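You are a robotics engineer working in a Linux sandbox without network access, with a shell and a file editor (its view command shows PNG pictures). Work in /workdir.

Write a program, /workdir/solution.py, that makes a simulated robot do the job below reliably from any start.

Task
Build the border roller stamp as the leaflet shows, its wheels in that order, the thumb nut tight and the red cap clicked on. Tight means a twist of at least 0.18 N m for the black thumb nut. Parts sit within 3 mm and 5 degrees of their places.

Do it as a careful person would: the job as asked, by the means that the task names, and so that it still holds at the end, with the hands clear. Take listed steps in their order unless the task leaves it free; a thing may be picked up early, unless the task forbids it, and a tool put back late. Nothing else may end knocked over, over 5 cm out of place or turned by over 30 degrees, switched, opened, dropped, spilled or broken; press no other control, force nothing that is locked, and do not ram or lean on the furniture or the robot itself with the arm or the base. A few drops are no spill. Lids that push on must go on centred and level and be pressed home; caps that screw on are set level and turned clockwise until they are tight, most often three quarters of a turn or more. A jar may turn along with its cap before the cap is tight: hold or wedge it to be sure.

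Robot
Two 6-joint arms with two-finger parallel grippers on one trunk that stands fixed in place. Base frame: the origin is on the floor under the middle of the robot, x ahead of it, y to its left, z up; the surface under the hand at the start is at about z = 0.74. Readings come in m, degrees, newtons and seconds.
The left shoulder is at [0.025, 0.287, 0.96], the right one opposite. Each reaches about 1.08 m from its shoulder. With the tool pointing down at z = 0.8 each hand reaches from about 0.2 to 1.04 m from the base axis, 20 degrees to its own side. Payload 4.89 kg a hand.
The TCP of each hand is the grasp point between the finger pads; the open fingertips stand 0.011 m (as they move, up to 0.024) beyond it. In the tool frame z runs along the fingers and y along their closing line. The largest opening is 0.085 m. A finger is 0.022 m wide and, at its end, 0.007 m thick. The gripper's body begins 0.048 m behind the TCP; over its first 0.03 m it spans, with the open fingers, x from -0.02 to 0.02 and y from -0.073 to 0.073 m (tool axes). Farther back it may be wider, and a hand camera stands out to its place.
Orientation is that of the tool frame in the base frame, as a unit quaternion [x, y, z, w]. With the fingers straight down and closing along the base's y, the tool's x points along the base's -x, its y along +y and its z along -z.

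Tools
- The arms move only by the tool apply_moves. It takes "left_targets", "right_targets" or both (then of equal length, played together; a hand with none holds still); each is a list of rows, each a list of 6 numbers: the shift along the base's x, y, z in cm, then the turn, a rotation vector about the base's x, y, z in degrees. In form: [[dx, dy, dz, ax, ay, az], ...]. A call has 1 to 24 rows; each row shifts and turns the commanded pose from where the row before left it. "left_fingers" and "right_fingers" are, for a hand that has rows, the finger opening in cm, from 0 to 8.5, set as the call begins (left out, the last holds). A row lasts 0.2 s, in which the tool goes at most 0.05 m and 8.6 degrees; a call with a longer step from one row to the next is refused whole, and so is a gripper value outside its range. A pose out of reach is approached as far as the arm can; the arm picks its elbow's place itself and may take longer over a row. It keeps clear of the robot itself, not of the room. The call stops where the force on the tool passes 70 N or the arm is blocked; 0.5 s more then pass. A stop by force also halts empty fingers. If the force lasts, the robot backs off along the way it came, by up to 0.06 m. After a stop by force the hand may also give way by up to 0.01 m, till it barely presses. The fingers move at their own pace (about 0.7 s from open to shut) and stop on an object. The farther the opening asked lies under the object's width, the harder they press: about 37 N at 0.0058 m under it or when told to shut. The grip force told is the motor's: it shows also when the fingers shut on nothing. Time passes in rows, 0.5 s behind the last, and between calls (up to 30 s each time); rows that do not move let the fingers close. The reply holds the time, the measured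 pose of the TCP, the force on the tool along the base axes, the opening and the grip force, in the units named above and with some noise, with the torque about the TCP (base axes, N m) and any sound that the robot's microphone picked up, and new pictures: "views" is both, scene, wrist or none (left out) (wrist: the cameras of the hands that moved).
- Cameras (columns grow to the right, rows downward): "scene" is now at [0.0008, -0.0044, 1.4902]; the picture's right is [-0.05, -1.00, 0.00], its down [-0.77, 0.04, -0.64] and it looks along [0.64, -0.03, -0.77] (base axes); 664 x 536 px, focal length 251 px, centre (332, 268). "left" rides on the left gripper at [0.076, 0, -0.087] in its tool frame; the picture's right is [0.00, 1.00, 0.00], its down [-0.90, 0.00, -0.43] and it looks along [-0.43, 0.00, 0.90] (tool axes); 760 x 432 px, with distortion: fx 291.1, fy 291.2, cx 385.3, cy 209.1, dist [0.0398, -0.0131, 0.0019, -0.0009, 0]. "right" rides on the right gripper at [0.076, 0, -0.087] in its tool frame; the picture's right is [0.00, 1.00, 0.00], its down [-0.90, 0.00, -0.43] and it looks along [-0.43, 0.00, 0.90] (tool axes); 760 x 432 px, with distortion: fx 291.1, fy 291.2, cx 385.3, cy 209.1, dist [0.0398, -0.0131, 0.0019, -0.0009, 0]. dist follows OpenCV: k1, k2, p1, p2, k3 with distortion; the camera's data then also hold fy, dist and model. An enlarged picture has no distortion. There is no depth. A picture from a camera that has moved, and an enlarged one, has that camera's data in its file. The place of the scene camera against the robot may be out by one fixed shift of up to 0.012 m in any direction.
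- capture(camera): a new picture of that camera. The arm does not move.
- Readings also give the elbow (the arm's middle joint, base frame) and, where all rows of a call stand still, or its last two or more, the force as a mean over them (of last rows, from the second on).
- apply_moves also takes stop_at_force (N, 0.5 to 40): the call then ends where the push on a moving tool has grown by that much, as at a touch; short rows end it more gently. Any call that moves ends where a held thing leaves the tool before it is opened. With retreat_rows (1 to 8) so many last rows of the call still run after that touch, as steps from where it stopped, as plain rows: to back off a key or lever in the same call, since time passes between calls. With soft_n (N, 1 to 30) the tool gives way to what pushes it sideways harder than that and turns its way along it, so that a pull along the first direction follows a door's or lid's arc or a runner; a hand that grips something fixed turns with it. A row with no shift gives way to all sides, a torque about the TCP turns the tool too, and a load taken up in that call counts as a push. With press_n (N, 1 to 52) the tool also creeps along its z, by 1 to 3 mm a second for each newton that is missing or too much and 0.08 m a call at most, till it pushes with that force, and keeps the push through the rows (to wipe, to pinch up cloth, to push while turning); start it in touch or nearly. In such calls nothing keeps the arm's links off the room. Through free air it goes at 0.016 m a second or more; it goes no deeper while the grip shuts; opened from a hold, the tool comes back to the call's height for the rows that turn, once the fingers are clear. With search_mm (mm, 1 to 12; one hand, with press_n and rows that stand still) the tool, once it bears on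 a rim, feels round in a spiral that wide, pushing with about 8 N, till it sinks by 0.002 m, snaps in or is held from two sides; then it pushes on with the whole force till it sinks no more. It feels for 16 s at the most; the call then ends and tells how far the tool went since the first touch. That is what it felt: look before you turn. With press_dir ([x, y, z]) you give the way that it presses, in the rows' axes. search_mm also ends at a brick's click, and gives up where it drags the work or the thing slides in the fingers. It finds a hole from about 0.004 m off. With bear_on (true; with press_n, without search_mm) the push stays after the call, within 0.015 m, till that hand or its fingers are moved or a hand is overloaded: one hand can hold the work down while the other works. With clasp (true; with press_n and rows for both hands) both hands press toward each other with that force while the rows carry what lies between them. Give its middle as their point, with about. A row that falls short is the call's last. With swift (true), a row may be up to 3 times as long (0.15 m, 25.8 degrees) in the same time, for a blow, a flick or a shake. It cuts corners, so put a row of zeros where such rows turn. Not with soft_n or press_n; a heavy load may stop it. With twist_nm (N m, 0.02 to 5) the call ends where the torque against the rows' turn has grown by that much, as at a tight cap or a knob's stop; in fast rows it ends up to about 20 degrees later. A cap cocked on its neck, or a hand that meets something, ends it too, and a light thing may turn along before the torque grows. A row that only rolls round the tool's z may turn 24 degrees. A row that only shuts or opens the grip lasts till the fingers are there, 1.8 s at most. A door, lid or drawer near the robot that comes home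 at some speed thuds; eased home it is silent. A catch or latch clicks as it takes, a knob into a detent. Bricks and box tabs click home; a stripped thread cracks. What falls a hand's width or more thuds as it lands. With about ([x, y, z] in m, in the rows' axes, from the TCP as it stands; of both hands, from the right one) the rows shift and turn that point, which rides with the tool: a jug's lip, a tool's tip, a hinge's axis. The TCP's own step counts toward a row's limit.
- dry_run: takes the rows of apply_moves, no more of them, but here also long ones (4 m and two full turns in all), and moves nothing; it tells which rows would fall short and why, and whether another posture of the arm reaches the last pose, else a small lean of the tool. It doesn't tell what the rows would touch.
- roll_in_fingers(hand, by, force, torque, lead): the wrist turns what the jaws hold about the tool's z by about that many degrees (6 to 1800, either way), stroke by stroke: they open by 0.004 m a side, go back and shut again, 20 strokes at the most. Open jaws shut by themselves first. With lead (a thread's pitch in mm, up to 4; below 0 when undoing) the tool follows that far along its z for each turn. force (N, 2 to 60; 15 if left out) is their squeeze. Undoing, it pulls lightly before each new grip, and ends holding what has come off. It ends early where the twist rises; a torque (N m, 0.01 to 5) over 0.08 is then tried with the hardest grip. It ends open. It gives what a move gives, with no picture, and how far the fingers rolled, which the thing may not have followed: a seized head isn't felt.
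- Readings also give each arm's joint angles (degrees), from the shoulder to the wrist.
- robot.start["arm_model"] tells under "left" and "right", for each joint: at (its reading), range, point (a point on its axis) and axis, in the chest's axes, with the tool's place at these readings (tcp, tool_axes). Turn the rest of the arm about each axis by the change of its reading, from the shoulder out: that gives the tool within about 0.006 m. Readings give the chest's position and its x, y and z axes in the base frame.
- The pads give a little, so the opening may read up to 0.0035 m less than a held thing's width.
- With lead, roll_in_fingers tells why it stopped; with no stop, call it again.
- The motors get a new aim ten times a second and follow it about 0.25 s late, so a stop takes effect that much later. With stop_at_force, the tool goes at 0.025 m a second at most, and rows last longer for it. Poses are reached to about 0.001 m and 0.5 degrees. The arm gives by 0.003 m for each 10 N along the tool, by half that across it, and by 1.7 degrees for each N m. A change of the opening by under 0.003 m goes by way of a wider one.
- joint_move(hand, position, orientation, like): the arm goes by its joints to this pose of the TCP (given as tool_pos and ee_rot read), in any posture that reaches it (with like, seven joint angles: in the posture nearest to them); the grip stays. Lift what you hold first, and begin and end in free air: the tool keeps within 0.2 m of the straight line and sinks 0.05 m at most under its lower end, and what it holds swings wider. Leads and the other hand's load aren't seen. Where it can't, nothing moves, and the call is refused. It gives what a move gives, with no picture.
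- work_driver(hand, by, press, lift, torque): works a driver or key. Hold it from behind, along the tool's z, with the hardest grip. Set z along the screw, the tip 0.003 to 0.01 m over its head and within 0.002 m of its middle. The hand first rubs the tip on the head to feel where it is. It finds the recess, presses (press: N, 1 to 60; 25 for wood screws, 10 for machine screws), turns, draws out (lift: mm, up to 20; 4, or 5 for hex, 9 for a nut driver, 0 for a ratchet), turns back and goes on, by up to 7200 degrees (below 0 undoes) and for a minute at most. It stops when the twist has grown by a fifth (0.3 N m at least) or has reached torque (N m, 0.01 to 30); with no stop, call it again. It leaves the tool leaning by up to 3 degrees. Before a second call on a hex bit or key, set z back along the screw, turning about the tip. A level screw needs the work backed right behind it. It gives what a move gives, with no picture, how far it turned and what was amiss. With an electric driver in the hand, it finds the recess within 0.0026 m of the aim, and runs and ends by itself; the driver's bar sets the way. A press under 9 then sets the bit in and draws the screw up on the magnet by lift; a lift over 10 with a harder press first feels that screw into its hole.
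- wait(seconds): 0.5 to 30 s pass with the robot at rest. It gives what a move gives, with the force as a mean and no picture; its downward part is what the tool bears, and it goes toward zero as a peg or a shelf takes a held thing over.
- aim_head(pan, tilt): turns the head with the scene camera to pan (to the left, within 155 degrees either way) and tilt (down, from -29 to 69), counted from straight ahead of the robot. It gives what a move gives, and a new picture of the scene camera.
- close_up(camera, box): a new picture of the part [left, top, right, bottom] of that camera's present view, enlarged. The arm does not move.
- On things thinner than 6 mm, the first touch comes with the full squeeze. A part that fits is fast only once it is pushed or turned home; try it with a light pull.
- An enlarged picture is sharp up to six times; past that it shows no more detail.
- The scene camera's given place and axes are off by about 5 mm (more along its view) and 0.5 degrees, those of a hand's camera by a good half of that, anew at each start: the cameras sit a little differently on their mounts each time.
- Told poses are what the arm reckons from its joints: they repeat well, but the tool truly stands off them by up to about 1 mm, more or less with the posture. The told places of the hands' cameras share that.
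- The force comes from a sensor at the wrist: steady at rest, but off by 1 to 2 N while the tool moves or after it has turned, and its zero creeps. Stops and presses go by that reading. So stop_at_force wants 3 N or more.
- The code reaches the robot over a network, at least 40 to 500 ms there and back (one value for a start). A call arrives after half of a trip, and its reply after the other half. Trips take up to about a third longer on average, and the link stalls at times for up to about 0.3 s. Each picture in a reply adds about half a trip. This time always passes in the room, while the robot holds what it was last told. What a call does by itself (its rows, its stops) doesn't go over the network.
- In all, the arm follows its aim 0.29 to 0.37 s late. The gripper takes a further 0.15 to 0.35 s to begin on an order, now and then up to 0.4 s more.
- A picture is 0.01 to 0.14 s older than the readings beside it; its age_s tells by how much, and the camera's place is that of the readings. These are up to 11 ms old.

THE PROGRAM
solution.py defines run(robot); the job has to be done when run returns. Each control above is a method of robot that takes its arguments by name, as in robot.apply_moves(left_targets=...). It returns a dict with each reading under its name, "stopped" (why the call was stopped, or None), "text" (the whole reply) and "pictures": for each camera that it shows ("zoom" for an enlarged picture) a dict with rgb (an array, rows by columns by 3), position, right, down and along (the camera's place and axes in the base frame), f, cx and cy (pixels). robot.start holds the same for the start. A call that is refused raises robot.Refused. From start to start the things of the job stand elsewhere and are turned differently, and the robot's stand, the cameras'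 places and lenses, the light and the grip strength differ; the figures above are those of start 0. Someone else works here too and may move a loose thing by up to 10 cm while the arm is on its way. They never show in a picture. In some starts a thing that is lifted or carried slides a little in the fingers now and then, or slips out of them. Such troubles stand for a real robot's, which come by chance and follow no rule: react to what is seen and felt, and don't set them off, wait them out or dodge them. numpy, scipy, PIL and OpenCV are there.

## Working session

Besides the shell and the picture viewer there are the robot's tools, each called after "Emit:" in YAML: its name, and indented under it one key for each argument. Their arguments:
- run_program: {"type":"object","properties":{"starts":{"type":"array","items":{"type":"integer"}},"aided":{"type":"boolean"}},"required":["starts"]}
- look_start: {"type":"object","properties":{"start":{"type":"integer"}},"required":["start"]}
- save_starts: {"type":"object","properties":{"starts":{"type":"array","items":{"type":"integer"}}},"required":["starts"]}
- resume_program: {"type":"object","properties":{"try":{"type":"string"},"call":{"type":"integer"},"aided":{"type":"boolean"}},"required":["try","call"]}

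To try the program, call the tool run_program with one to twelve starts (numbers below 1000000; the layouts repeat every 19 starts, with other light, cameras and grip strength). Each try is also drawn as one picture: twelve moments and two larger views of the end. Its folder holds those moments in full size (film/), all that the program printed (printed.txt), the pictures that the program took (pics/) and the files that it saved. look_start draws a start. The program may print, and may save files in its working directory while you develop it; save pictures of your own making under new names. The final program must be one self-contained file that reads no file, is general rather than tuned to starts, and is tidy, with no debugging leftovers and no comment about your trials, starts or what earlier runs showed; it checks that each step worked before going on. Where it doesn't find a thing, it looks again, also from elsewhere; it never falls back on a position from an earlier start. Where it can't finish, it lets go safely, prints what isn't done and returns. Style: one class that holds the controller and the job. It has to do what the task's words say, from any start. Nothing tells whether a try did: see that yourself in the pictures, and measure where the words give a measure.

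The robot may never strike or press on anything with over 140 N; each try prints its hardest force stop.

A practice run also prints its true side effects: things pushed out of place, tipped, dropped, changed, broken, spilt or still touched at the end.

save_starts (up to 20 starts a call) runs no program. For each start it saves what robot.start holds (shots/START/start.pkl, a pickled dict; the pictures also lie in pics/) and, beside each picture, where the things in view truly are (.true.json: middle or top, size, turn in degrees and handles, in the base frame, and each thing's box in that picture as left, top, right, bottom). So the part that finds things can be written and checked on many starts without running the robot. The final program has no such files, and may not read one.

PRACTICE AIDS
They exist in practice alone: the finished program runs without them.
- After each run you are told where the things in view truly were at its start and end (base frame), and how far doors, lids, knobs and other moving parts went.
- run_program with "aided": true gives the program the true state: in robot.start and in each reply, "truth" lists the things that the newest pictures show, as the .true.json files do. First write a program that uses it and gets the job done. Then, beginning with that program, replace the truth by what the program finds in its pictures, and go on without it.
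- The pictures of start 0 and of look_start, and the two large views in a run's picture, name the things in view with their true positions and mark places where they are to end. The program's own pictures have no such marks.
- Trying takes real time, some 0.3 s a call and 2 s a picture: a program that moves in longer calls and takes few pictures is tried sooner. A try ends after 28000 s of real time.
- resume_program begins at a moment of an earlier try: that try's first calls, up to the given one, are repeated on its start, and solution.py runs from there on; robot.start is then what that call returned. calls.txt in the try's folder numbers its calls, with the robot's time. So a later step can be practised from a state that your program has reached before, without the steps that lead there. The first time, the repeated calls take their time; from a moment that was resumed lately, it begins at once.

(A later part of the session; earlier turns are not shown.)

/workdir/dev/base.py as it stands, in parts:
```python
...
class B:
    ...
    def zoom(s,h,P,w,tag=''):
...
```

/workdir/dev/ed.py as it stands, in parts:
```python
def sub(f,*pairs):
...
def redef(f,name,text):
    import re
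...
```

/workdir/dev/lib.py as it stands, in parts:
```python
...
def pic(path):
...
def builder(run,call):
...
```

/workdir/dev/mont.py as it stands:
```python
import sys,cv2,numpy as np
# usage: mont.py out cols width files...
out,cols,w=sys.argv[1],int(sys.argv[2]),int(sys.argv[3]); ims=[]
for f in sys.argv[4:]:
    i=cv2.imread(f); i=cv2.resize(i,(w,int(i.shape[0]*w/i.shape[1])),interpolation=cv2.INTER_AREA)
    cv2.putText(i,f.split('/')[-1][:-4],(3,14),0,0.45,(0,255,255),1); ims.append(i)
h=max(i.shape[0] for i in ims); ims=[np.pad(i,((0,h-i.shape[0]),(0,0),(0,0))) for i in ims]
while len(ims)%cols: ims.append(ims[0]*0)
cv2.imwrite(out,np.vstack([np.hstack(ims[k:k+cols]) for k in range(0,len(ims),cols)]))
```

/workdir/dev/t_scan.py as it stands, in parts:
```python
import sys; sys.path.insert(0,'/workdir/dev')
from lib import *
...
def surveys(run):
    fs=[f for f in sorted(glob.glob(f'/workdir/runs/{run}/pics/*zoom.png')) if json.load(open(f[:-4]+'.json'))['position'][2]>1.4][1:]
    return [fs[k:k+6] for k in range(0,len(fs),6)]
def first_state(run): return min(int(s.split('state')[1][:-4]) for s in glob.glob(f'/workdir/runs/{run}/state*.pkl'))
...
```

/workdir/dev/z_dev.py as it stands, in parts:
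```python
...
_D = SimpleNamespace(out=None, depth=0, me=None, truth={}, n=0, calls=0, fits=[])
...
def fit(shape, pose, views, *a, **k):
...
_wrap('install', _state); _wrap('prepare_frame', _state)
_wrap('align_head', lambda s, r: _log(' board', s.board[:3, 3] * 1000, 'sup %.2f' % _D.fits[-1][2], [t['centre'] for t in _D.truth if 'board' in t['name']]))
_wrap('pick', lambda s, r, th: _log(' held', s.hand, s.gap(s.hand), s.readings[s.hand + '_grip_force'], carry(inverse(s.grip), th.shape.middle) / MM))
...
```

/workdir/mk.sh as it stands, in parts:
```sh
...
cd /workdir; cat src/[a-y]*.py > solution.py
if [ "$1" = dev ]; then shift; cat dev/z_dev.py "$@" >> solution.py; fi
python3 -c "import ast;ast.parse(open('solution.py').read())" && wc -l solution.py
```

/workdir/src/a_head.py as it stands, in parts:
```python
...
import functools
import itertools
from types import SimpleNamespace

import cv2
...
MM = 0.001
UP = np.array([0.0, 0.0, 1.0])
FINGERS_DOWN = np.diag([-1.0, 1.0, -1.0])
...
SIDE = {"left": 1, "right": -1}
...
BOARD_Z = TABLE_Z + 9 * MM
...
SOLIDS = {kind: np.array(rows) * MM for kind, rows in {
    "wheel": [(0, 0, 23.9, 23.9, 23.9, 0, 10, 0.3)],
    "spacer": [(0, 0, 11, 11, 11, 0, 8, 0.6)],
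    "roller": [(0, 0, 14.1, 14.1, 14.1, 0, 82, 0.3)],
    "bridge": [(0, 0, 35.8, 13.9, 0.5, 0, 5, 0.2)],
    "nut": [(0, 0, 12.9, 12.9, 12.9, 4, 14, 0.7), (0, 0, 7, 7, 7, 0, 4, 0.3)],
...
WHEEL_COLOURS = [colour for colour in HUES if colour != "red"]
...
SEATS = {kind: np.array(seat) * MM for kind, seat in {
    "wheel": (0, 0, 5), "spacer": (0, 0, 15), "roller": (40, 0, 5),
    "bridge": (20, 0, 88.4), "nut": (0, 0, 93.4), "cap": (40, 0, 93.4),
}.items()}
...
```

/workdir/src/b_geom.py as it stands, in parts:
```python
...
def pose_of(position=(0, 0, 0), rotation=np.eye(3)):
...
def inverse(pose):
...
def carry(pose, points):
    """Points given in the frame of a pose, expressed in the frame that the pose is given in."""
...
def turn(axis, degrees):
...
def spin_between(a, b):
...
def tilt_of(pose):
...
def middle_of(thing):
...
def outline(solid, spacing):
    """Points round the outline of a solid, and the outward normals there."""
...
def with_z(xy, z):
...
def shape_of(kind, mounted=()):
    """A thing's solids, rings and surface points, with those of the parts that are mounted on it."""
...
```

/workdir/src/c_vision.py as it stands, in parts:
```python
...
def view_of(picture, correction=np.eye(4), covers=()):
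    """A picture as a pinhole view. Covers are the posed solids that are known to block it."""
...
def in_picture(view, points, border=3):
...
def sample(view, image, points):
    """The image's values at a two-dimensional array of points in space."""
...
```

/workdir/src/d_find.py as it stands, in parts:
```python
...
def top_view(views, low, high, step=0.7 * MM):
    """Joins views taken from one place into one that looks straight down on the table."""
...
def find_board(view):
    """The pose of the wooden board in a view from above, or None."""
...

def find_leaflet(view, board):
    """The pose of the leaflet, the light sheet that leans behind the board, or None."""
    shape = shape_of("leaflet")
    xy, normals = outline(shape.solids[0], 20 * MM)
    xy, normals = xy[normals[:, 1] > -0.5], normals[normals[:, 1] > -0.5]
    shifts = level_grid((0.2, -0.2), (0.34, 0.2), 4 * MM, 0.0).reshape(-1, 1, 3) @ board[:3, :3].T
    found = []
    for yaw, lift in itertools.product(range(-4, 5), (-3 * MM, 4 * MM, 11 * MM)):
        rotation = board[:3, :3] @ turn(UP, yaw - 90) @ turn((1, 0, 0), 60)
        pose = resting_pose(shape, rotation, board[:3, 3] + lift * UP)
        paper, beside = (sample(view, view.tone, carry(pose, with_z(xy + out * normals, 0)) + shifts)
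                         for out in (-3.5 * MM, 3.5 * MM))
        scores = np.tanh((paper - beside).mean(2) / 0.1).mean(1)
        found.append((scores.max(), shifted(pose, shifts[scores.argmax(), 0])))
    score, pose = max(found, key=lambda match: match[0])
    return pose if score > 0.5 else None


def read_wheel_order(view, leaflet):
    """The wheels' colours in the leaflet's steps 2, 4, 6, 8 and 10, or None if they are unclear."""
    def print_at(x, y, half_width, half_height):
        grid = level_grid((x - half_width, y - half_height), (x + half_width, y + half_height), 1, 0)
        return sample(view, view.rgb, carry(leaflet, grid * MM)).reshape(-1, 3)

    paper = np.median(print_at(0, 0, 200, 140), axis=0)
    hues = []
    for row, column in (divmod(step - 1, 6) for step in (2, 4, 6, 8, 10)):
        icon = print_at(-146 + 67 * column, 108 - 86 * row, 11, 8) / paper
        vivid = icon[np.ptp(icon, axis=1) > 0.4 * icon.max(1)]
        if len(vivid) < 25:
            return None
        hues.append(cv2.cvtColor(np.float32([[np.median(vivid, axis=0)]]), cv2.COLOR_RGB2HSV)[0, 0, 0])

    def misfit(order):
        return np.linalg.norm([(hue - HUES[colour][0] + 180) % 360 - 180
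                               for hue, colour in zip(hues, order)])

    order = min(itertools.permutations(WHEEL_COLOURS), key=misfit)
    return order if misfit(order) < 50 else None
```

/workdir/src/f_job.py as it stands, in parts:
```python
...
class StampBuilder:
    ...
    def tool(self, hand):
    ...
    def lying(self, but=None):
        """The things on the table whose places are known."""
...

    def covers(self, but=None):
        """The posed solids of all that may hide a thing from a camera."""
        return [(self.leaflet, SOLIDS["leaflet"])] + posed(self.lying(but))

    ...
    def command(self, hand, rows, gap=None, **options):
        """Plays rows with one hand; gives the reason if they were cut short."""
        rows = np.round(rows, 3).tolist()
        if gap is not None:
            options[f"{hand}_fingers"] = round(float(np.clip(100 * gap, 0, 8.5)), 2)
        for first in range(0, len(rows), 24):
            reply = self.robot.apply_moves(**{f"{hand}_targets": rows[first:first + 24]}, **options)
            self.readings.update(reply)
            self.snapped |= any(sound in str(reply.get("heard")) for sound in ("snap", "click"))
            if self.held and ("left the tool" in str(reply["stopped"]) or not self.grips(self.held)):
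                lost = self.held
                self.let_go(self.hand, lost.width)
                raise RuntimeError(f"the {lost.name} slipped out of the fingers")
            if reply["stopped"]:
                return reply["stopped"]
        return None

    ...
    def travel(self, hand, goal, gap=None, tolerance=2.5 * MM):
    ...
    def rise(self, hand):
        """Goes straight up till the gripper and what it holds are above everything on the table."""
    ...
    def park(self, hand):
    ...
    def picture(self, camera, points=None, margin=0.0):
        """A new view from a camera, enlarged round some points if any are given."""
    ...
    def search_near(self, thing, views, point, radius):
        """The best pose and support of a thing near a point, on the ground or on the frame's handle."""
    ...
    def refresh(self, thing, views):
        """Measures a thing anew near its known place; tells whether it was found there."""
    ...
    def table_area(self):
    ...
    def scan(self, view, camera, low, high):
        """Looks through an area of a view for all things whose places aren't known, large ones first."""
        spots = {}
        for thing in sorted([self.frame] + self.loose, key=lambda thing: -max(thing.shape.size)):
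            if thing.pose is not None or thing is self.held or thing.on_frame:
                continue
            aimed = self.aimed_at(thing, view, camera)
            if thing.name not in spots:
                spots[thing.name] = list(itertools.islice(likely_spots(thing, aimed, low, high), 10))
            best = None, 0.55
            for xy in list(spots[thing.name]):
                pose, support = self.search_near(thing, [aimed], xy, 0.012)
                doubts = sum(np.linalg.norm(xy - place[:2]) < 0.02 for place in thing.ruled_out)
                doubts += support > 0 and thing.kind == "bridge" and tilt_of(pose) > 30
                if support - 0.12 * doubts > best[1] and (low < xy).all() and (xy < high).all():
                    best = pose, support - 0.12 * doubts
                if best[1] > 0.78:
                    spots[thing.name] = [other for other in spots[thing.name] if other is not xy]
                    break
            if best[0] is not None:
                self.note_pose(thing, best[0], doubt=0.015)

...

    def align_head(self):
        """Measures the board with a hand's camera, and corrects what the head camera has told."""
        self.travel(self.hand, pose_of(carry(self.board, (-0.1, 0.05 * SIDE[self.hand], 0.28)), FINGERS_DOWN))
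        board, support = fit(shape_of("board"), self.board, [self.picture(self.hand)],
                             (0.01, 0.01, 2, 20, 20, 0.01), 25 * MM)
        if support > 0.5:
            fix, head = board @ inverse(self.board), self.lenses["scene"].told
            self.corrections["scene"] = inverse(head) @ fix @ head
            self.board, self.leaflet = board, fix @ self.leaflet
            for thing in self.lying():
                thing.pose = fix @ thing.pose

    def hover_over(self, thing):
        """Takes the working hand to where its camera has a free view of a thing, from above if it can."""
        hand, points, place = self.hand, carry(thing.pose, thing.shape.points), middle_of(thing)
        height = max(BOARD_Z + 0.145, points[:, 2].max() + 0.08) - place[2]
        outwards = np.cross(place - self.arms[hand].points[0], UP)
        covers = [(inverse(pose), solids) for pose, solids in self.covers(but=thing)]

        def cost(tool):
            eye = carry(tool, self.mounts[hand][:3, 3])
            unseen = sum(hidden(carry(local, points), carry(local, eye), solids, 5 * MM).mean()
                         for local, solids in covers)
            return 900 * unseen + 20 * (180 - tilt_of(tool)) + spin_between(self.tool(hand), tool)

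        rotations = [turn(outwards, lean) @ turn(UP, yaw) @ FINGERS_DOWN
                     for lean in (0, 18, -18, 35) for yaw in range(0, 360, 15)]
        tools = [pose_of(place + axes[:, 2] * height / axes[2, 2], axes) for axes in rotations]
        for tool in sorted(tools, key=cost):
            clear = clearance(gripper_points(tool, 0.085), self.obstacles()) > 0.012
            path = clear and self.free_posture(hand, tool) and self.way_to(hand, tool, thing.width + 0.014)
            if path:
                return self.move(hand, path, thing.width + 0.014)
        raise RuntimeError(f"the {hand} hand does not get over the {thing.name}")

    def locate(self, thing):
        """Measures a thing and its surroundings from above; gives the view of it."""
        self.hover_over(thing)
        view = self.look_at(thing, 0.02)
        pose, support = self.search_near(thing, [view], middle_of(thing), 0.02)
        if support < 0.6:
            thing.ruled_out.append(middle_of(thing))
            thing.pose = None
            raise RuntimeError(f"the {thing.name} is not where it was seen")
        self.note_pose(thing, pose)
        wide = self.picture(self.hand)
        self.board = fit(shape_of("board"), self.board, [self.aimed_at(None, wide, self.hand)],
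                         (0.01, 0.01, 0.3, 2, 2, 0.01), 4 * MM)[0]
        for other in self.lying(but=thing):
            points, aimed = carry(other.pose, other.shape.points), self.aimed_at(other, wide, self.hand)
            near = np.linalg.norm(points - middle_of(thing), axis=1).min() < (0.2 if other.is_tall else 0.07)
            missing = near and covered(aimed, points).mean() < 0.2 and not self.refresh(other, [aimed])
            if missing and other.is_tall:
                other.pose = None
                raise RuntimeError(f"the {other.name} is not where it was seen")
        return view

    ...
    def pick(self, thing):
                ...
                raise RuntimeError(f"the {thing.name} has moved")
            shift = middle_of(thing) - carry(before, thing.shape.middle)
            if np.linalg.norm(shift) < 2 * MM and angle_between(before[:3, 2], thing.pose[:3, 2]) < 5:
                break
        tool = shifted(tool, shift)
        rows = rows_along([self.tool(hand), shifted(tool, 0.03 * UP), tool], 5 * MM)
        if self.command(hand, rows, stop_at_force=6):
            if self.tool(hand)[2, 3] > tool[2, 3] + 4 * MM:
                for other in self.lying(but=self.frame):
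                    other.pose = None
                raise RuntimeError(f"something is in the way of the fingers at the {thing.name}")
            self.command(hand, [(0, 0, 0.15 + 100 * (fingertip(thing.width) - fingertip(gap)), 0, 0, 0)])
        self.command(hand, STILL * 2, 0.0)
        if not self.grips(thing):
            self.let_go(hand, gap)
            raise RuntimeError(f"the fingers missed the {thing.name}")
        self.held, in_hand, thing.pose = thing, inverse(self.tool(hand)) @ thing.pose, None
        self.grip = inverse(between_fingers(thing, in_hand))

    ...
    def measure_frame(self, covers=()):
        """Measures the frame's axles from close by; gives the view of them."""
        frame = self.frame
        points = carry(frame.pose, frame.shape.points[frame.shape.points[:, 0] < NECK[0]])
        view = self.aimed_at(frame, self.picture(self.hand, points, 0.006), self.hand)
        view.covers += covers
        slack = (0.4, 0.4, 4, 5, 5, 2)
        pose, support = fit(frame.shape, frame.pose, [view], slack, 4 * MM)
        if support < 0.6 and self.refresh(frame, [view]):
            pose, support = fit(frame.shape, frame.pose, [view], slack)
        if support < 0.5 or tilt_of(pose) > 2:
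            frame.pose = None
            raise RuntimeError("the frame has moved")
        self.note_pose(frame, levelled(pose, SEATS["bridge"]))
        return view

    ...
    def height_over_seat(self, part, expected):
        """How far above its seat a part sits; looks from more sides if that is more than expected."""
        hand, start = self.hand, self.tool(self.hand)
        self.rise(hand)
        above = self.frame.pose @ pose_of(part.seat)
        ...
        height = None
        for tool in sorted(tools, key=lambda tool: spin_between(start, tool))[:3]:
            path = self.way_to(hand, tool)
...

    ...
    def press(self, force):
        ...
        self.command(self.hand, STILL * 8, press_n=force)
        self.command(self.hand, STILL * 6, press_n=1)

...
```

```bash
cd /workdir && cat > /tmp/q.py <<'E'
import sys,re; sys.path.insert(0,'/workdir/dev')
from t_scan import *
import lib
src=open('/workdir/src/d_find.py').read().replace("return pose if score > 0.5 else None","return pose, score").replace("return order if misfit(order) < 50 else None","return ''.join(c[0] for c in order), round(misfit(order)), np.round(hues), N").replace("    hues = []\n","    hues = []; N=[]\n").replace("        if len(vivid) < 25:","        N.append(len(vivid))\n        if len(vivid) < 25:")
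G=dict(vars(lib)); exec(src,G)
T={11:(.887,.067),13:(.892,.024),14:(.89,-.092),16:(.939,-.015),17:(.94,-.047),18:(.944,.045)}
for run in ['015_start%d'%s for s in range(9,19)]+['012_start%d'%s for s in (2,4,24,6,7,38)]+['014_start%d'%s for s in (1,8,21,23,25,26)]:
    b=builder(run,first_state(run)); tiles=[view_of(pic(f)) for f in surveys(run)[0]]
    wide=view_of(pic(sorted(glob.glob(f'/workdir/runs/{run}/pics/*scene.png'))[-1])); z=pic(sorted(glob.glob(f'/workdir/runs/{run}/pics/*zoom.png'))[0])
    v=top_view([wide],(0.3,-.6),(1.1,.6)); b0=find_board(v); sh=shape_of('board'); tv=top_view(tiles,(0.3,-.6),(1.1,.6))
    hb=wide.told@b.corrections['scene']@inverse(wide.told)@b0
    bb,s=fit(sh,b0,[tv],(.6,.6,3,15,15,12),20*MM)
    l0,s0=G['find_leaflet'](view_of(z),b0); v1=view_of(z,inverse(wide.told)@hb@inverse(bb)@wide.told); l1,s1=G['find_leaflet'](v1,hb)
    print(run,'%.2f'%s,'%.2f'%s0,*G['read_wheel_order'](view_of(z),l0),'now',(b.leaflet[:3,3]*1000).round(),'new %.2f'%s1,(l1[:3,3]*1000).round(),T.get(int(run[9:]),''))
E
python3 /tmp/q.py
```

```text
015_start9 0.84 1.00 gpypo 24 [103. 348.  39. 270.  21.] [85, 94, 120, 65, 116] now [914. -69. 875.] new 1.00 [918. -69. 875.] 
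015_start10 0.83 1.00 gpypo 25 [ 96. 347.  38. 271.  20.] [71, 77, 109, 34, 101] now [972. -16. 868.] new 1.00 [968. -12. 875.] 
015_start11 0.81 1.00 gpypo 23 [102. 346.  39. 263.  19.] [51, 69, 97, 29, 88] now [861.  65. 875.] new 1.00 [869.  65. 875.] (0.887, 0.067)
015_start12 0.77 0.76 gpypo 28 [ 95. 352.  41. 273.  21.] [67, 76, 97, 37, 89] now [976. -60. 868.] new 1.00 [968. -60. 875.] 
015_start13 0.85 1.00 gpypo 25 [101. 351.  42. 270.  20.] [61, 75, 99, 26, 93] now [876.  28. 868.] new 1.00 [872.  24. 875.] (0.892, 0.024)
015_start14 0.81 1.00 gpypo 32 [ 88. 351.  38. 271.  19.] [73, 87, 113, 44, 106] now [869. -93. 875.] new 1.00 [869. -93. 875.] (0.89, -0.092)
015_start15 0.78 1.00 gpypo 26 [ 97. 350.  40. 267.  21.] [59, 79, 103, 35, 93] now [1017.  -10.  868.] new 1.00 [1013.   -6.  875.] 
015_start16 0.84 1.00 gpypo 25 [ 97. 348.  40. 267.  20.] [62, 76, 103, 40, 99] now [923. -20. 868.] new 1.00 [919. -17. 875.] (0.939, -0.015)
015_start17 0.81 1.00 gpypo 30 [ 91. 350.  37. 270.  19.] [84, 95, 114, 48, 107] now [914. -44. 875.] new 1.00 [918. -44. 875.] (0.94, -0.047)
015_start18 0.82 1.00 gpypo 25 [ 91. 346.  41. 273.  22.] [56, 73, 99, 25, 95] now [927.  42. 868.] new 1.00 [923.  42. 875.] (0.944, 0.045)
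012_start2 0.86 1.00 gpypo 21 [102. 344.  40. 262.  20.] [56, 84, 108, 55, 97] now [1014.  -37.  875.] new 1.00 [1018.  -37.  875.] 
012_start4 0.87 0.99 gpypo 26 [ 96. 349.  40. 268.  18.] [73, 84, 110, 41, 108] now [914. -64. 868.] new 0.99 [914. -64. 875.] 
012_start24 0.85 1.00 gpypo 27 [ 98. 351.  39. 269.  18.] [62, 80, 108, 44, 104] now [1022.  -75.  868.] new 1.00 [1018.  -71.  875.] 
012_start6 0.79 1.00 gpypo 25 [ 97. 348.  39. 268.  19.] [61, 78, 99, 38, 98] now [1011.  -14.  875.] new 1.00 [1015.  -14.  875.] 
012_start7 0.82 0.99 gpypo 26 [ 96. 350.  40. 270.  21.] [90, 85, 110, 44, 114] now [915. -66. 875.] new 0.99 [915. -66. 875.] 
012_start38 0.81 1.00 gpypo 24 [ 98. 347.  39. 268.  21.] [57, 75, 92, 33, 91] now [970. -78. 868.] new 1.00 [970. -74. 875.] 
014_start1 0.82 1.00 gpypo 28 [ 98. 352.  39. 269.  19.] [53, 73, 101, 28, 95] now [956. -15. 882.] new 1.00 [964. -15. 875.] 
014_start8 0.85 0.99 gpypo 27 [ 93. 349.  39. 274.  21.] [88, 94, 118, 57, 117] now [969. -35. 868.] new 1.00 [969. -31. 875.] 
014_start21 0.86 1.00 gpypo 27 [ 97. 350.  39. 269.  21.] [85, 104, 118, 60, 115] now [1019.  -37.  875.] new 1.00 [1019.  -37.  875.] 
014_start23 0.86 0.99 gpypo 22 [ 97. 344.  39. 268.  20.] [57, 72, 98, 37, 95] now [910. -60. 868.] new 1.00 [914. -64. 875.] 
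014_start25 0.67 1.00 gpypo 28 [ 94. 351.  39. 272.  21.] [91, 93, 117, 53, 115] now [1019.  -15.  868.] new 1.00 [1019.  -15.  868.] 
014_start26 0.82 1.00 gpypo 23 [ 95. 345.  39. 269.  20.] [96, 93, 115, 56, 116] now [914. -65. 868.] new 1.00 [914. -65. 875.] 
```

```bash
cd /workdir && R="runs/015* runs/012_start2 runs/012_start4 runs/012_start24 runs/012_start6 runs/012_start7 runs/012_start38 runs/014_start1 runs/014_start8"; for r in $R; do cat $r/dev.txt | sed "s|^|${r#runs/} |"; done > /tmp/all.txt
echo cal; grep " cal " /tmp/all.txt | awk '{print $5"/"$NF}' | sort | tr '\n' ' '; echo; echo locate; grep " = at" /tmp/all.txt | awk '{print $NF,$1,$3}' | sort -n | head -8 | tr '\n' ';'; echo; echo frame; grep "frame sup" /tmp/all.txt | awk '{print $6,$1,$3}' | sort -n | head -16 | tr '\n' ';'; echo; echo rawtilt;  grep "frame sup" /tmp/all.txt | awk '{print $9,$1,$3}' | sort -rn | head -8 | tr '\n' ';'; echo; echo grip; grep " grip \[" /tmp/all.txt | sed -E 's/^([^ ]*) .*(#[0-9]+).*sup [0-9.]*\/([0-9.]*).*/\3 \1 \2/' | sort -n | head -8 | tr '\n' ';'; echo; echo refresh;  grep " refresh " /tmp/all.txt | sed -E 's/^([^ ]*) .*(#[0-9]+) *refresh (.*) [0-9]+ sup ([0-9.]*).*/\4 \1 \2 \3/' | sort -n | head -24 | tr '\n' ';'; echo; echo height; grep " height " /tmp/all.txt | tr -d '[]' | awk '{m=0; for(i=6;i<=9;i++) if($i+0>m) m=$i+0; print m,$5,$1,$3}' | sort -n | head -10 | tr '\n' ';'; echo; grep " height " /tmp/all.txt | awk '$5>1.9&&$5<4||$5<-1.7' ; echo; grep -c SEARCH /tmp/all.txt; grep -B2 -A2 SEARCH /tmp/all.txt | grep ^015 | cut -c1-130 | head -50
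```

```text
cal
5/0.16 5/0.18 6/0.25 7/0.14 7/0.15 7/0.17 7/0.18 7/0.18 7/0.19 7/0.19 7/0.19 7/0.19 7/0.20 7/0.21 7/0.21 7/0.21 7/0.21 7/0.21 7/0.23 7/0.24 7/0.27 7/0.28 7/0.30 7/0.35 7/0.40 7/0.41 7/0.44 7/0.46 7/0.50 7/0.52 7/0.53 7/0.56 7/0.56 7/0.61 7/0.65 7/0.72 
locate
0.63 012_start38 #44;0.74 012_start2 #83;0.74 015_start17 #328;0.75 015_start12 #44;0.75 015_start18 #40;0.76 015_start15 #220;0.76 015_start17 #340;0.77 014_start8 #44;
frame
0.09 015_start9 #265;0.60 015_start17 #343;0.61 015_start11 #203;0.62 014_start8 #238;0.62 014_start8 #256;0.62 014_start8 #278;0.62 015_start18 #215;0.63 012_start24 #224;0.63 014_start8 #230;0.63 014_start8 #286;0.63 015_start12 #256;0.63 015_start13 #286;0.63 015_start17 #274;0.63 015_start17 #450;0.63 015_start9 #227;0.64 012_start4 #268;
rawtilt
14.83 015_start9 #265;0.63 015_start10 #186;0.57 015_start17 #439;0.56 015_start10 #169;0.53 012_start38 #222;0.49 015_start18 #261;0.49 015_start17 #450;0.48 015_start12 #238;
grip
0.81 012_start2 #89;0.81 012_start24 #87;0.81 015_start11 #86;0.81 015_start15 #276;0.82 012_start24 #196;0.82 012_start24 #213;0.82 012_start38 #103;0.82 012_start7 #96;
refresh
0.46 015_start17 #124 yellow wheel False;0.49 012_start4 #138 spacer False;0.49 015_start10 #260 nut False;0.58 015_start17 #153 spacer True;0.60 015_start9 #265 frame False;0.61 012_start24 #142 spacer False;0.61 015_start13 #106 spacer False;0.66 012_start7 #280 frame True;0.68 015_start17 #318 frame True;0.70 015_start17 #330 frame True;0.73 015_start9 #251 bridge True;0.74 015_start17 #192 spacer True;0.76 012_start2 #102 spacer True;0.77 012_start38 #63 green wheel True;0.77 015_start10 #86 pink wheel True;0.77 015_start12 #144 spacer True;0.78 012_start2 #85 pink wheel True;0.78 012_start38 #208 orange wheel True;0.78 012_start7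 #92 pink wheel True;0.78 014_start1 #298 nut True;0.78 014_start8 #89 pink wheel True;0.78 015_start16 #87 pink wheel True;0.79 015_start10 #124 yellow wheel True;0.79 015_start11 #82 pink wheel True;
height
0.71 5.9 012_start6 #294;0.73 -0.2 015_start10 #361;0.74 1.3 014_start8 #104;0.75 -0.4 014_start1 #184;0.75 -0.6 015_start18 #96;0.75 0.2 015_start12 #335;0.75 0.7 012_start38 #111;0.75 0.8 015_start15 #102;0.75 1.1 015_start11 #95;0.76 -0.2 012_start6 #395;
015_start12  486.5 #220    height -1.8 [0.78 0.78 0.43 0.33] 
015_start16  184.1 #82     height 2.0 [0.85 0.86 0.87 0.73] 
015_start17  137.3 #60     height -2.1 [0.83 0.81 0.73 0.56] 
015_start17 1036.4 #450    height -2.2 [0.9  0.91 0.44 0.33] 
015_start18  198.7 #77     height 2.4 [0.76 0.8  0.81 0.68] 
012_start2  149.9 #62     height -2.8 [0.85 0.84 0.83 0.49] TRUE -0.0 tilt 0
012_start2  441.4 #204    height -2.1 [0.8  0.78 0.76 0.32] TRUE -1.0 tilt 0
012_start4  427.0 #215    height -1.8 [0.79 0.79 0.38 0.35] TRUE -1.0 tilt 0
012_start6  226.8 #94     height 2.2 [0.88 0.87 0.85 0.72] TRUE 0.0 tilt 0
012_start6  495.0 #220    height 2.1 [0.94 0.94 0.94 0.54] TRUE -1.0 tilt 0
012_start6  537.1 #240    height -2.0 [0.87 0.86 0.85 0.34] TRUE -1.0 tilt 0
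012_start7  186.8 #86     height 2.5 [0.85 0.85 0.85 0.68] TRUE 0.0 tilt 0
014_start1  273.1 #128    height 2.2 [0.9  0.91 0.91 0.62] TRUE 0.0 tilt 0

43
015_start10  194.7 #93        >  stopped in row 18 (right hand): force 
015_start10  198.9 #93      lower short 5.7 [0.1, 0.1, -0.1]
015_start10  198.9 #94        > SEARCH stopped in row 3 (right hand): it sank and bears again, or is held from two sides 
015_start10  213.3 #96      lower short 1.0 [-0.2, 0.0, -0.4]
015_start10  220.3 #101    frame sup 0.74 1 rawtilt 0.10 at [625. 108. 802.] tilt 0.0 yaw 87.8
015_start10  277.5 #132       >  stopped in row 20 (left hand): force 
015_start10  282.1 #132     lower short 5.1 [0.9, 0.0, 0.3]
015_start10  282.1 #133       > SEARCH  
015_start10  311.0 #135     lower short -1.1 [0.4, -0.4, -0.2]
015_start10  318.4 #140    frame sup 0.80 1 rawtilt 0.34 at [624. 103. 802.] tilt 0.0 yaw 85.8
015_start10  411.9 #188       >  stopped in row 19 (left hand): force 
015_start10  416.3 #188     lower short 4.2 [0.5, -0.4, -0.8]
015_start10  416.3 #189       > SEARCH  
015_start10  438.1 #190     lower short -2.7 [-0.2, 0.2, -0.1]
015_start10  443.9 #195    frame sup 0.68 1 rawtilt 0.19 at [625. 100. 802.] tilt 0.0 yaw 85.3
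015_start10  463.0 #207       >  stopped in row 18 (left hand): force 
015_start10  467.3 #207     lower short 5.4 [-0.6, 0.6, 0.3]
015_start10  467.3 #208       > SEARCH stopped in row 3 (left hand): it sank and bears again, or is held from two sides 
015_start10  478.1 #214    frame sup 0.68 1 rawtilt 0.39 at [624.  99. 802.] tilt 0.0 yaw 85.7
015_start10  478.1 #214    height -1.2 [0.81 0.78 0.78 0.37] 
015_start10  498.2 #227       >  stopped in row 14 (left hand): force 
015_start10  501.7 #227     lower short 5.0 [-0.1, -0.1, -0.6]
015_start10  501.7 #228       > SEARCH  
015_start10  535.5 #236    frame sup 0.72 1 rawtilt 0.31 at [624.  98. 802.] tilt 0.0 yaw 86.1
015_start10  535.5 #236    height 0.2 [0.93 0.93 0.72 0.48] 
015_start12  201.6 #96        >  stopped in row 20 (left hand): force 
015_start12  206.2 #96      lower short 5.1 [0.2, 0.3, 0.0]
015_start12  206.2 #97        > SEARCH  
015_start12  235.6 #99      lower short -2.1 [0.3, -0.5, -0.4]
015_start12  242.6 #104    frame sup 0.84 1 rawtilt 0.16 at [559. -44. 802.] tilt 0.0 yaw -106.4
015_start12  364.7 #169       >  stopped in row 19 (left hand): force 
015_start12  369.1 #169     lower short 5.2 [0.4, 0.1, -0.5]
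015_start12  369.1 #170       > SEARCH  
015_start12  392.8 #171     lower short -2.4 [-0.2, -0.2, -0.3]
015_start12  399.2 #176    frame sup 0.77 1 rawtilt 0.17 at [561. -47. 802.] tilt 0.0 yaw -103.9
015_start12  580.8 #269       >  stopped in row 7 (left hand): force 
015_start12  582.8 #269     lower short 5.3 [-0.2, 0.4, -0.3]
015_start12  582.8 #270       > SEARCH  
015_start12  603.8 #272   tighten nut
015_start12  615.1 #276     frame sup 0.70 1 rawtilt 0.42 at [560. -49. 802.] tilt 0.0 yaw -104.3
015_start13  185.2 #93        >  stopped in row 17 (left hand): force 
015_start13  189.1 #93      lower short 6.8 [-0.7, 0.1, 1.1]
015_start13  189.1 #94        > SEARCH stopped in row 3 (left hand): it sank and bears again, or is held from two sides 
015_start13  211.7 #101    frame sup 0.84 1 rawtilt 0.10 at [630.  26. 802.] tilt 0.0 yaw -90.1
015_start13  211.7 #101    height -0.2 [0.81 0.79 0.79 0.58] 
015_start13  291.3 #146       >  stopped in row 18 (left hand): force 
015_start13  295.4 #146     lower short 5.6 [-0.3, -0.2, 0.8]
015_start13  295.4 #147       > SEARCH stopped in row 3 (left hand): it sank and bears again, or is held from two sides 
015_start13  315.9 #154    frame sup 0.80 1 rawtilt 0.11 at [629.  24. 802.] tilt 0.0 yaw -90.0
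015_start13  315.9 #154    height 0.4 [0.85 0.85 0.85 0.83] 
```

```bash
cd /workdir && cat dev/x_tq.py; cut -c1-200 runs/013_start6/dev.txt | head -90
```

```text
def run(robot):
    np.set_printoptions(precision=2, suppress=True, linewidth=200)
    R = dict(robot.start); out = open('dev.txt', 'w'); T = {}
    tool = lambda h: pose_of(R[h + '_tool_pos'], Rotation.from_quat(R[h + '_ee_rot']).as_matrix())
    h = max(HANDS, key=lambda h: R[h + '_tool_pos'][2]); P = np.array(R[h + '_tool_pos'])
    def upd(r):
        R.update(r)
        for t in r.get('truth') or []:
            for k in ('nut', 'frame'):
                if k in t['name']: T[k] = t
        return r
    def go(rows, gap=None, **k):
        if gap is not None: k[h + '_fingers'] = gap
        rows = np.round(rows, 3).tolist()
        for i in range(0, len(rows), 24):
            r = upd(robot.apply_moves(**{h + '_targets': rows[i:i + 24]}, **k))
            if r['stopped']: log('  >', r['stopped'][:70]); break
    def log(*a): print(*a, file=out); out.flush()
    def st():
        return (f"rel {(T['nut']['yaw'] - T['frame']['yaw']) % 360:.0f} fy {T['frame']['yaw']:.0f}" if len(T) == 2 else '') + f" F {R[h + '_ft_force']} Tz {R[h + '_ft_torque'][2]} g {R[h + '_grip_force']} gap {R[h + '_finger_gap']}"
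    def to(dz=0.0, gap=None):
        r = tool(h)[:3, :3]; go(rows_along([tool(h), pose_of(P + dz * MM * UP, swing(r[:, 2], -UP) @ r)]) + STILL, gap)
    def take(angle, gap=0.0):
        go(STILL * 2, 3.6); back = max(0.0, angle + 10 - R[f"{h} joints allow a turn about the tool's z of"][0]); n = int(back / 23) + 1
        go([(0, 0, 0, 0, 0, back / n)] * n); to(); go(STILL * 2, gap)
    Z = lambda *a: [(0, 0, 0, 0, 0, -x) for x in a]
    def loosen(a=32):
        take(0); go(Z(-8) * (a // 8)); log('  loosened', st()[:8])
    def done(tag):
        s = st(); go(STILL * 2, 3.6); log(tag, s, 'open', st()[:8], R[h + '_ft_torque'][2])
    EXPERIMENT
  loosened rel 68 f
inc z0 0.07 rel 65 fy 60 F [0.1, 0.0, 0.4] Tz 0.04 g 22.8 gap 0.0256 open rel 65 f 0.01
inc z0 0.06 rel 61 fy 60 F [0.8, 0.4, 0.4] Tz 0.07 g 22.6 gap 0.0256 open rel 61 f 0.03
inc z0 0.02 rel 57 fy 60 F [-1.1, 0.3, 0.9] Tz 0.07 g 23.2 gap 0.0256 open rel 57 f 0.0
inc z0 0.04 rel 53 fy 60 F [0.2, 0.0, -0.2] Tz 0.07 g 22.7 gap 0.0256 open rel 53 f 0.01
inc z0 0.0 rel 49 fy 60 F [0.2, 0.1, 0.1] Tz 0.1 g 22.6 gap 0.0256 open rel 49 f 0.02
inc z0 -0.01 rel 45 fy 60 F [-0.5, 0.4, 0.2] Tz 0.15 g 22.8 gap 0.0256 open rel 45 f 0.01
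inc z0 0.04 rel 41 fy 60 F [-0.2, 0.3, 0.2] Tz 0.16 g 22.8 gap 0.0256 open rel 41 f 0.02
inc z0 0.03 rel 37 fy 60 F [-0.7, -0.3, 1.0] Tz 0.16 g 22.6 gap 0.0256 open rel 37 f 0.01
inc z0 0.0 rel 34 fy 60 F [0.1, 0.2, 0.1] Tz 0.18 g 23.0 gap 0.0256 open rel 34 f -0.01
inc z0 0.0 rel 32 fy 60 F [-0.9, -0.5, 0.2] Tz 0.25 g 23.6 gap 0.0256 open rel 32 f -0.01
inc z0 -0.02 rel 30 fy 60 F [-0.2, -0.3, 0.3] Tz 0.2 g 23.2 gap 0.0256 open rel 30 f 0.01
fast120 rel 20 fy 60 F [-1.7, -0.5, 0.4] Tz 0.1 g 22.8 gap 0.0259 open rel 20 f -0.04
  loosened rel 21 f
row 1 steps farther than a row can; nothing moved
swift rel 17 fy 59 F [-1.2, -0.1, 0.2] Tz 0.13 g 23.1 gap 0.0256 open rel 17 f -0.03
  loosened rel 17 f
closing rel 15 fy 60 F [-1.7, -0.9, 0.1] Tz 0.11 g 23.1 gap 0.0259 open rel 15 f -0.01
  loosened rel 15 f
roll60 rel 15 fy 60 F [-0.8, -0.4, 0.2] Tz -0.02 g 0.1 gap 0.0387 None
  loosened rel 15 f
vibrate rel 14 fy 60 F [-1.0, -0.2, 0.4] Tz 0.1 g 23.4 gap 0.0259 open rel 14 f -0.04
  loosened rel 15 f
   rel 15 fy 60 F [0.1, -0.8, 2.9] Tz 0.05 g 22.7 gap 0.0264
wedge rel 14 fy 60 F [-0.8, -0.4, 2.4] Tz 0.21 g 23.0 gap 0.0264 open rel 14 f -0.02
  loosened rel 15 f
   rel 14 fy 60 F [-0.7, -3.7, 0.9] Tz 0.05 g 22.7 gap 0.0259
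side rel 14 fy 60 F [-3.8, -1.4, 0.4] Tz 0.24 g 23.1 gap 0.0256 open rel 14 f -0.04
  loosened rel 14 f
  > stopped in row 6 (right hand): the force on the tool changed by as muc
   rel 15 fy 60 F [-7.7, -1.7, 51.7] Tz 0.08 g 7.7 gap 0.0243 7.800000000000029
  > stopped in row 14 (right hand): the held thing left the tool; the comm
top 2.2 52 6 rel 15 fy 59 F [-0.6, 0.5, 3.6] Tz -0.08 g 0.3 gap 0.0211
   rel 15 f
  loosened rel 15 f
  > stopped in row 6 (right hand): the force on the tool changed by as muc
   rel 14 fy 60 F [-8.4, -1.0, 50.9] Tz -0.13 g 12.2 gap 0.0259 7.499999999999951
  > stopped in row 8 (right hand): the held thing left the tool; the comma
top 2.2 52 16 rel 15 fy 59 F [-4.5, -0.6, 6.9] Tz -0.05 g 4.1 gap 0.0771
   rel 15 f
```

```bash
cd /workdir/dev && cat > /tmp/e.py <<'E'
import sys; sys.path.insert(0,'/workdir/dev')
from ed import *
sub('src/d_find.py',
'''        vivid = icon[np.ptp(icon, axis=1) > 0.4 * icon.max(1)]
        if len(vivid) < 25:
            return None
        hues.append(cv2.cvtColor(np.float32([[np.median(vivid, axis=0)]]), cv2.COLOR_RGB2HSV)[0, 0, 0])
''','''        vivid = np.median(icon[np.argsort(np.ptp(icon, axis=1))[-50:]], axis=0)
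        hue, saturation, _ = cv2.cvtColor(np.float32([[vivid]]), cv2.COLOR_RGB2HSV)[0, 0]
        if saturation < 0.2:
            return None
        hues.append(hue)
''')
sub('src/a_head.py','import itertools\n','import itertools\nimport re\n')
sub('src/f_job.py',
'''            self.snapped |= any(sound in str(reply.get("heard")) for sound in ("snap", "click"))
''','''            for sound in re.findall("snap|click|pop", str(reply.get("heard"))):
                self.snapped = sound != "pop"
''',
'thing.kind == "bridge" and tilt_of(pose) > 30','thing.colour == "grey" and tilt_of(pose) > 20',
'STILL * 6, press_n=1)','STILL * 6, press_n=3)',
'''            return 900 * unseen + 20 * (180 - tilt_of(tool)) + spin_between(self.tool(hand), tool)
''','''            return 900 * unseen + 20 * (180 - tilt_of(tool)) + spin_between(wanted, tool)
''',
'''        covers = [(inverse(pose), solids) for pose, solids in self.covers(but=thing)]
''','''        covers = [(inverse(pose), solids) for pose, solids in self.covers(but=thing)]
        wanted = self.side_to_look_from()
''',
'''    def hover_over(self, thing):
''','''    def side_to_look_from(self):
        """The working hand's orientation, turned on after each failure so as to give another view."""
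        return pose_of(rotation=turn(UP, 55 * self.failures) @ self.tool(self.hand)[:3, :3])

    def hover_over(self, thing):
''',
'hand, start = self.hand, self.tool(self.hand)\n        self.rise(hand)','hand, wanted = self.hand, self.side_to_look_from()\n        self.rise(hand)',
'spin_between(start, tool))[:3]','spin_between(wanted, tool))[:3]',
'''        if support < 0.6 and self.refresh(frame, [view]):
            pose, support = fit(frame.shape, frame.pose, [view], slack)
        if support < 0.5 or tilt_of(pose) > 2:
''','''        if support < 0.6:
            found, share = self.search_near(frame, [view], middle_of(frame), 0.02)
            if share > support:
                if np.linalg.norm((carry(found, SEATS["cap"]) - carry(pose, SEATS["cap"]))[:2]) > 3 * MM:
                    pose = fit(frame.shape, found, [view], slack)[0]
                support = share
        if support < 0.5 or tilt_of(pose) > 2:
''')
redef('src/f_job.py','survey','''
    def overview(self):
        """A sharp view from above on the whole table, put together from the head camera's pictures."""
        self.park(self.hand)
        low, high = self.table_area()
        size = (high - low) / (2, 3)
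        corners = np.array(list(itertools.product((0, 1), repeat=2)))
        tiles = [self.picture("scene", with_z(low + (tile + corners) * size, BOARD_Z), 0.02)
                 for tile in itertools.product(range(2), range(3))]
        return top_view(tiles, low, high + (0.1, 0.0))

    def survey(self):
        """Looks for the missing things with the head camera."""
        self.scan(self.overview(), "scene", *self.table_area())
''')
redef('src/f_job.py','align_head','''
    def align_head(self):
        """Finds how the head camera truly sits, by measuring the board with it and with a hand's."""
        above = carry(self.board, (-0.1, 0.05 * SIDE[self.hand], 0.28))
        self.travel(self.hand, pose_of(above, FINGERS_DOWN))
        shape, head = shape_of("board"), self.lenses["scene"].told
        board, support = fit(shape, self.board, [self.picture(self.hand)],
                             (0.01, 0.01, 2, 20, 20, 0.01), 25 * MM)
        seen, share = fit(shape, self.board, [self.overview()], (0.6, 0.6, 3, 15, 15, 12), 20 * MM)
        if min(support, share) > 0.5:
            self.corrections["scene"] = inverse(head) @ board @ inverse(seen) @ head
            self.board, self.leaflet = board, board @ inverse(self.board) @ self.leaflet
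            self.forget()
            self.survey()
''')
sub('src/f_job.py',
'''    def covers(self, but=None):
''','''    def forget(self, but=None):
        for thing in self.lying(but):
            thing.pose = None

    def covers(self, but=None):
''',
'''                for other in self.lying(but=self.frame):
                    other.pose = None
                raise''','''                self.forget(but=self.frame)
                raise''',
'''            for other in self.lying(but=self.frame):
                other.pose = None
            raise''','''            self.forget(but=self.frame)
            raise''')
sub('dev/z_dev.py',"'sup %.2f' % _D.fits[-1][2], [t['centre']","s.corrections['scene'][:3, 3] / MM, [t['centre']")
E
python3 /tmp/e.py; cd ..; cat > /tmp/q.py <<'E'
import sys,re; sys.path.insert(0,'/workdir/dev')
from t_scan import *
import lib
src=open('/workdir/src/d_find.py').read().replace("return order if misfit(order) < 50 else None","return ''.join(c[0] for c in order), round(misfit(order)), np.round(hues), np.array(N)").replace("    hues = []\n","    hues = []; N=[]\n").replace("        if saturation < 0.2:","        N.append(saturation)\n        if saturation < 0.2:")
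G=dict(vars(lib)); exec(src,G)
for run in ['015_start%d'%s for s in range(9,19)]+['012_start%d'%s for s in (2,4,24,6,7,38)]+['014_start%d'%s for s in (1,8,21,23,25,26)]:
    wide=view_of(pic(sorted(glob.glob(f'/workdir/runs/{run}/pics/*scene.png'))[-1])); z=pic(sorted(glob.glob(f'/workdir/runs/{run}/pics/*zoom.png'))[0])
    b0=find_board(top_view([wide],(0.3,-.6),(1.1,.6)))
    print(run,*G['read_wheel_order'](view_of(z),find_leaflet(view_of(z),b0)), wide.rgb[250:330,250:420].mean((0,1)).round())
E
python3 /tmp/q.py
```

```text
015_start9 gpypo 21 [101. 344.  40. 274.  19.] [0.49 0.49 0.64 0.45 0.64] [164. 144. 126.]
015_start10 gpypo 22 [ 97. 344.  41. 276.  18.] [0.45 0.49 0.68 0.4  0.62] [195. 173. 147.]
015_start11 gpypo 21 [ 98. 343.  40. 263.  19.] [0.44 0.48 0.65 0.42 0.6 ] [150. 136. 117.]
015_start12 gpypo 26 [ 93. 348.  40. 274.  19.] [0.48 0.49 0.67 0.45 0.64] [142. 119.  98.]
015_start13 gpypo 20 [ 97. 343.  41. 270.  20.] [0.47 0.47 0.65 0.41 0.64] [176. 157. 132.]
015_start14 gpypo 23 [ 94. 344.  40. 274.  18.] [0.48 0.49 0.7  0.44 0.67] [150. 132. 117.]
015_start15 gpypo 22 [ 97. 344.  38. 267.  20.] [0.47 0.49 0.64 0.43 0.62] [162. 149. 133.]
015_start16 gpypo 19 [ 96. 342.  42. 270.  19.] [0.44 0.48 0.67 0.42 0.61] [191. 172. 150.]
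015_start17 gpypo 19 [ 97. 340.  40. 273.  18.] [0.47 0.5  0.66 0.45 0.64] [178. 154. 135.]
015_start18 gpypo 20 [ 97. 343.  40. 273.  19.] [0.46 0.48 0.65 0.39 0.62] [185. 144. 111.]
012_start2 gpypo 20 [101. 343.  39. 268.  17.] [0.43 0.47 0.65 0.43 0.6 ] [193. 185. 182.]
012_start4 gpypo 23 [ 95. 344.  39. 275.  19.] [0.49 0.48 0.68 0.4  0.63] [188. 162. 145.]
012_start24 gpypo 21 [ 96. 343.  40. 269.  21.] [0.46 0.48 0.68 0.42 0.64] [132. 116.  96.]
012_start6 gpypo 22 [ 98. 345.  39. 272.  19.] [0.45 0.49 0.66 0.43 0.65] [170. 155. 134.]
012_start7 gpypo 20 [ 97. 341.  39. 273.  20.] [0.52 0.52 0.67 0.44 0.65] [139. 124. 106.]
012_start38 gpypo 22 [ 97. 344.  40. 271.  19.] [0.44 0.49 0.65 0.42 0.63] [166. 148. 130.]
014_start1 gpypo 22 [ 95. 344.  40. 272.  18.] [0.45 0.48 0.64 0.42 0.62] [190. 176. 157.]
014_start8 gpypo 24 [ 93. 345.  40. 271.  19.] [0.51 0.5  0.66 0.47 0.65] [186. 151. 122.]
014_start21 gpypo 16 [ 99. 339.  41. 272.  19.] [0.51 0.49 0.63 0.45 0.64] [164. 148. 134.]
014_start23 gpypo 23 [ 96. 345.  39. 270.  19.] [0.44 0.49 0.67 0.43 0.64] [164. 144. 122.]
014_start25 gpypo 22 [ 95. 344.  42. 273.  19.] [0.48 0.48 0.69 0.46 0.64] [150. 116.  84.]
014_start26 gpypo 21 [ 95. 343.  41. 272.  19.] [0.52 0.5  0.66 0.46 0.65] [141. 125. 105.]
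```

```bash
cd /workdir && cat > dev/t_cast.py <<'E'
import sys; sys.path.insert(0,'/workdir/dev')
from t_scan import *
def P(f,g):
    d=pic(f); d['rgb']=np.uint8(np.clip(d['rgb']*np.array(g),0,255)); return d
for run in sys.argv[1:]:
  ref=None; out=[]
  for g in ((1,1,1),(1.12,1,.88),(.88,1,1.12),(.95,1.07,.95),(1.05,.93,1.05),(.6,.6,.6),(1.35,1.35,1.35)):
    b=builder(run,first_state(run)); low,high=b.table_area()
    wide=view_of(P(sorted(glob.glob(f'/workdir/runs/{run}/pics/*scene.png'))[-1],g)); z=view_of(P(sorted(glob.glob(f'/workdir/runs/{run}/pics/*zoom.png'))[0],g))
    b0=find_board(top_view([wide],(0.3,-.6),(1.1,.6))); lf=None if b0 is None else find_leaflet(z,b0); o=None if lf is None else read_wheel_order(z,lf)
    b.forget(); b.scan(top_view([view_of(P(f,g),b.corrections['scene']) for f in surveys(run)[0]],low,high+(.1,0)),'scene',low,high)
    got=[(t.name,middle_of(t)) for t in b.lying()]; ref=ref or got
    out.append(('B' if b0 is None else '')+('' if o==tuple(WHEEL_COLOURS) else 'L')+','.join(n for n,p in ref if not any(n==m and np.linalg.norm(p-q)<.01 for m,q in got)) or '-')
  print(run,len(ref),out,flush=True)
E
timeout 570 python3 dev/t_cast.py 015_start18 014_start25 015_start10 015_start13 > /tmp/a.txt & timeout 570 python3 dev/t_cast.py 012_start2 015_start12 015_start17 012_start24 > /tmp/b.txt; wait; cat /tmp/a.txt /tmp/b.txt
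```

```text
015_start18 14 ['-', 'purple wheel', '-', '-', 'yellow wheel', '-', '-']
012_start2 14 ['-', '-', 'BLpink wheel', 'BL', 'BL', '-', 'BLpink wheel,spacer']
```

```bash
cd /workdir && cat > /tmp/q.py <<'E'
import sys,re; sys.path.insert(0,'/workdir/dev')
from t_scan import *
A=[]
for run in ['015_start%d'%s for s in range(9,19)]+['012_start%d'%s for s in (2,4,24,6,7,38)]+['014_start%d'%s for s in (1,8,21,23,25,26)]+['011_start3']:
    b=builder(run,first_state(run)); xy,n=outline(SOLIDS['board'][0],.01); k=n[:,0]<.5
    pts=carry(b.board,np.vstack([with_z(xy[k]+d*n[k],0) for d in (.03,.06,.09)])); o=[];a=[]
    for c in('scene','left','right'):
        v=view_of(pic(sorted(glob.glob(f'/workdir/runs/{run}/pics/*{c}.png'))[-1 if c=='scene' else 0])); ok=in_picture(v,pts)
        rgb=sample(v,v.rgb,pts[ok][None])[0].astype(float)+1; m=np.median(rgb/rgb.mean(1,keepdims=True),0); o.append(f'{ok.sum():3d} {m} {np.median(rgb):3.0f}'); a.append(m)
    A.append(a); print(run.ljust(12),' | '.join(o))
A=np.array(A); print(A.mean(0),A.std(0),(A[:,1:]/A[:,:1]).std(0))
E
python3 /tmp/q.py; python3 dev/mont.py pics/m.png 2 664 $(ls runs/012_start2/pics/*scene.png | tail -1) $(ls runs/015_start18/pics/*scene.png | tail -1)
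```

```text
015_start9   393 [1. 1. 1.] 168 | 265 [1.02 1.   0.98] 188 | 360 [0.99 1.   1.01] 148
015_start10  393 [1.03 1.01 0.96] 187 | 251 [1.02 1.01 0.98] 196 | 354 [1.04 1.   0.96] 176
015_start11  393 [0.93 1.   1.06] 163 |  59 [1.03 1.01 0.95] 140 | 203 [1. 1. 1.] 186
015_start12  393 [1.04 1.   0.96] 151 | 278 [1.06 1.   0.94] 143 | 345 [1.03 1.02 0.96] 143
015_start13  393 [1.02 1.01 0.97] 152 | 314 [1.   1.01 0.99] 168 |  63 [1.01 1.   0.99] 183
015_start14  393 [1.03 1.   0.97] 142 | 161 [1.04 1.01 0.95]  99 |  81 [1.07 1.   0.93]  92
015_start15  393 [0.98 1.01 1.01] 168 | 253 [1.01 1.02 0.98] 162 | 332 [0.99 1.01 1.  ] 142
015_start16  393 [0.99 1.   1.  ] 198 | 139 [1.07 1.   0.93] 165 |  90 [1.09 1.   0.91] 132
015_start17  393 [1.04 0.99 0.98] 168 |  78 [1.05 0.99 0.96] 142 |  75 [1.05 0.99 0.96] 118
015_start18  393 [1.07 0.99 0.94] 179 |  84 [1.07 1.   0.93] 119 | 262 [0.97 1.01 1.01] 195
012_start2   393 [0.96 0.99 1.05] 197 | 293 [0.94 0.99 1.07] 176 | 393 [0.98 0.99 1.03] 160
012_start4   393 [1.04 0.99 0.97] 174 | 234 [0.98 1.   1.02] 192 | 161 [1. 1. 1.]  97
012_start24  393 [0.99 1.   1.01] 184 | 383 [0.95 1.02 1.03] 169 | 316 [0.95 1.01 1.05] 183
012_start6   393 [1.03 1.01 0.95] 159 | 294 [1.05 1.01 0.93] 166 | 227 [1.04 1.01 0.96] 185
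012_start7   393 [1.04 1.   0.95] 135 |  90 [1.04 1.01 0.94] 124 | 214 [1.03 1.   0.97] 150
012_start38  393 [1. 1. 1.] 176 | 314 [0.98 0.99 1.03] 154 | 118 [0.99 1.01 1.  ]  73
014_start1   393 [1. 1. 1.] 180 | 346 [1.05 1.01 0.94] 146 | 180 [0.99 1.01 1.  ] 182
014_start8   393 [1.08 0.99 0.93] 178 | 337 [1.03 1.   0.97] 181 | 142 [1.03 1.01 0.96] 142
014_start21  393 [1.02 1.   0.98] 159 | 186 [0.99 1.   1.  ] 162 | 262 [1.03 1.   0.97] 145
014_start23  393 [1.01 1.01 0.99] 161 | 241 [1.01 1.02 0.98] 181 |  99 [1.02 1.01 0.97] 206
014_start25  393 [1.05 0.99 0.95] 185 | 360 [1.06 1.   0.95] 158 | 250 [1.06 1.   0.94] 174
014_start26  393 [1.03 1.   0.96] 137 |  87 [1.05 1.02 0.94] 112 |  86 [1.05 1.01 0.94]  85
011_start3   393 [1.04 1.   0.97] 173 | 375 [1.04 1.01 0.95] 187 |  93 [1.02 1.   0.98] 176
[[1.02 1.   0.98]
 [1.02 1.01 0.97]
 [1.02 1.   0.98]] [[0.03 0.01 0.03]
 [0.04 0.01 0.04]
 [0.03 0.01 0.03]] [[0.04 0.01 0.04]
 [0.04 0.01 0.03]]
```

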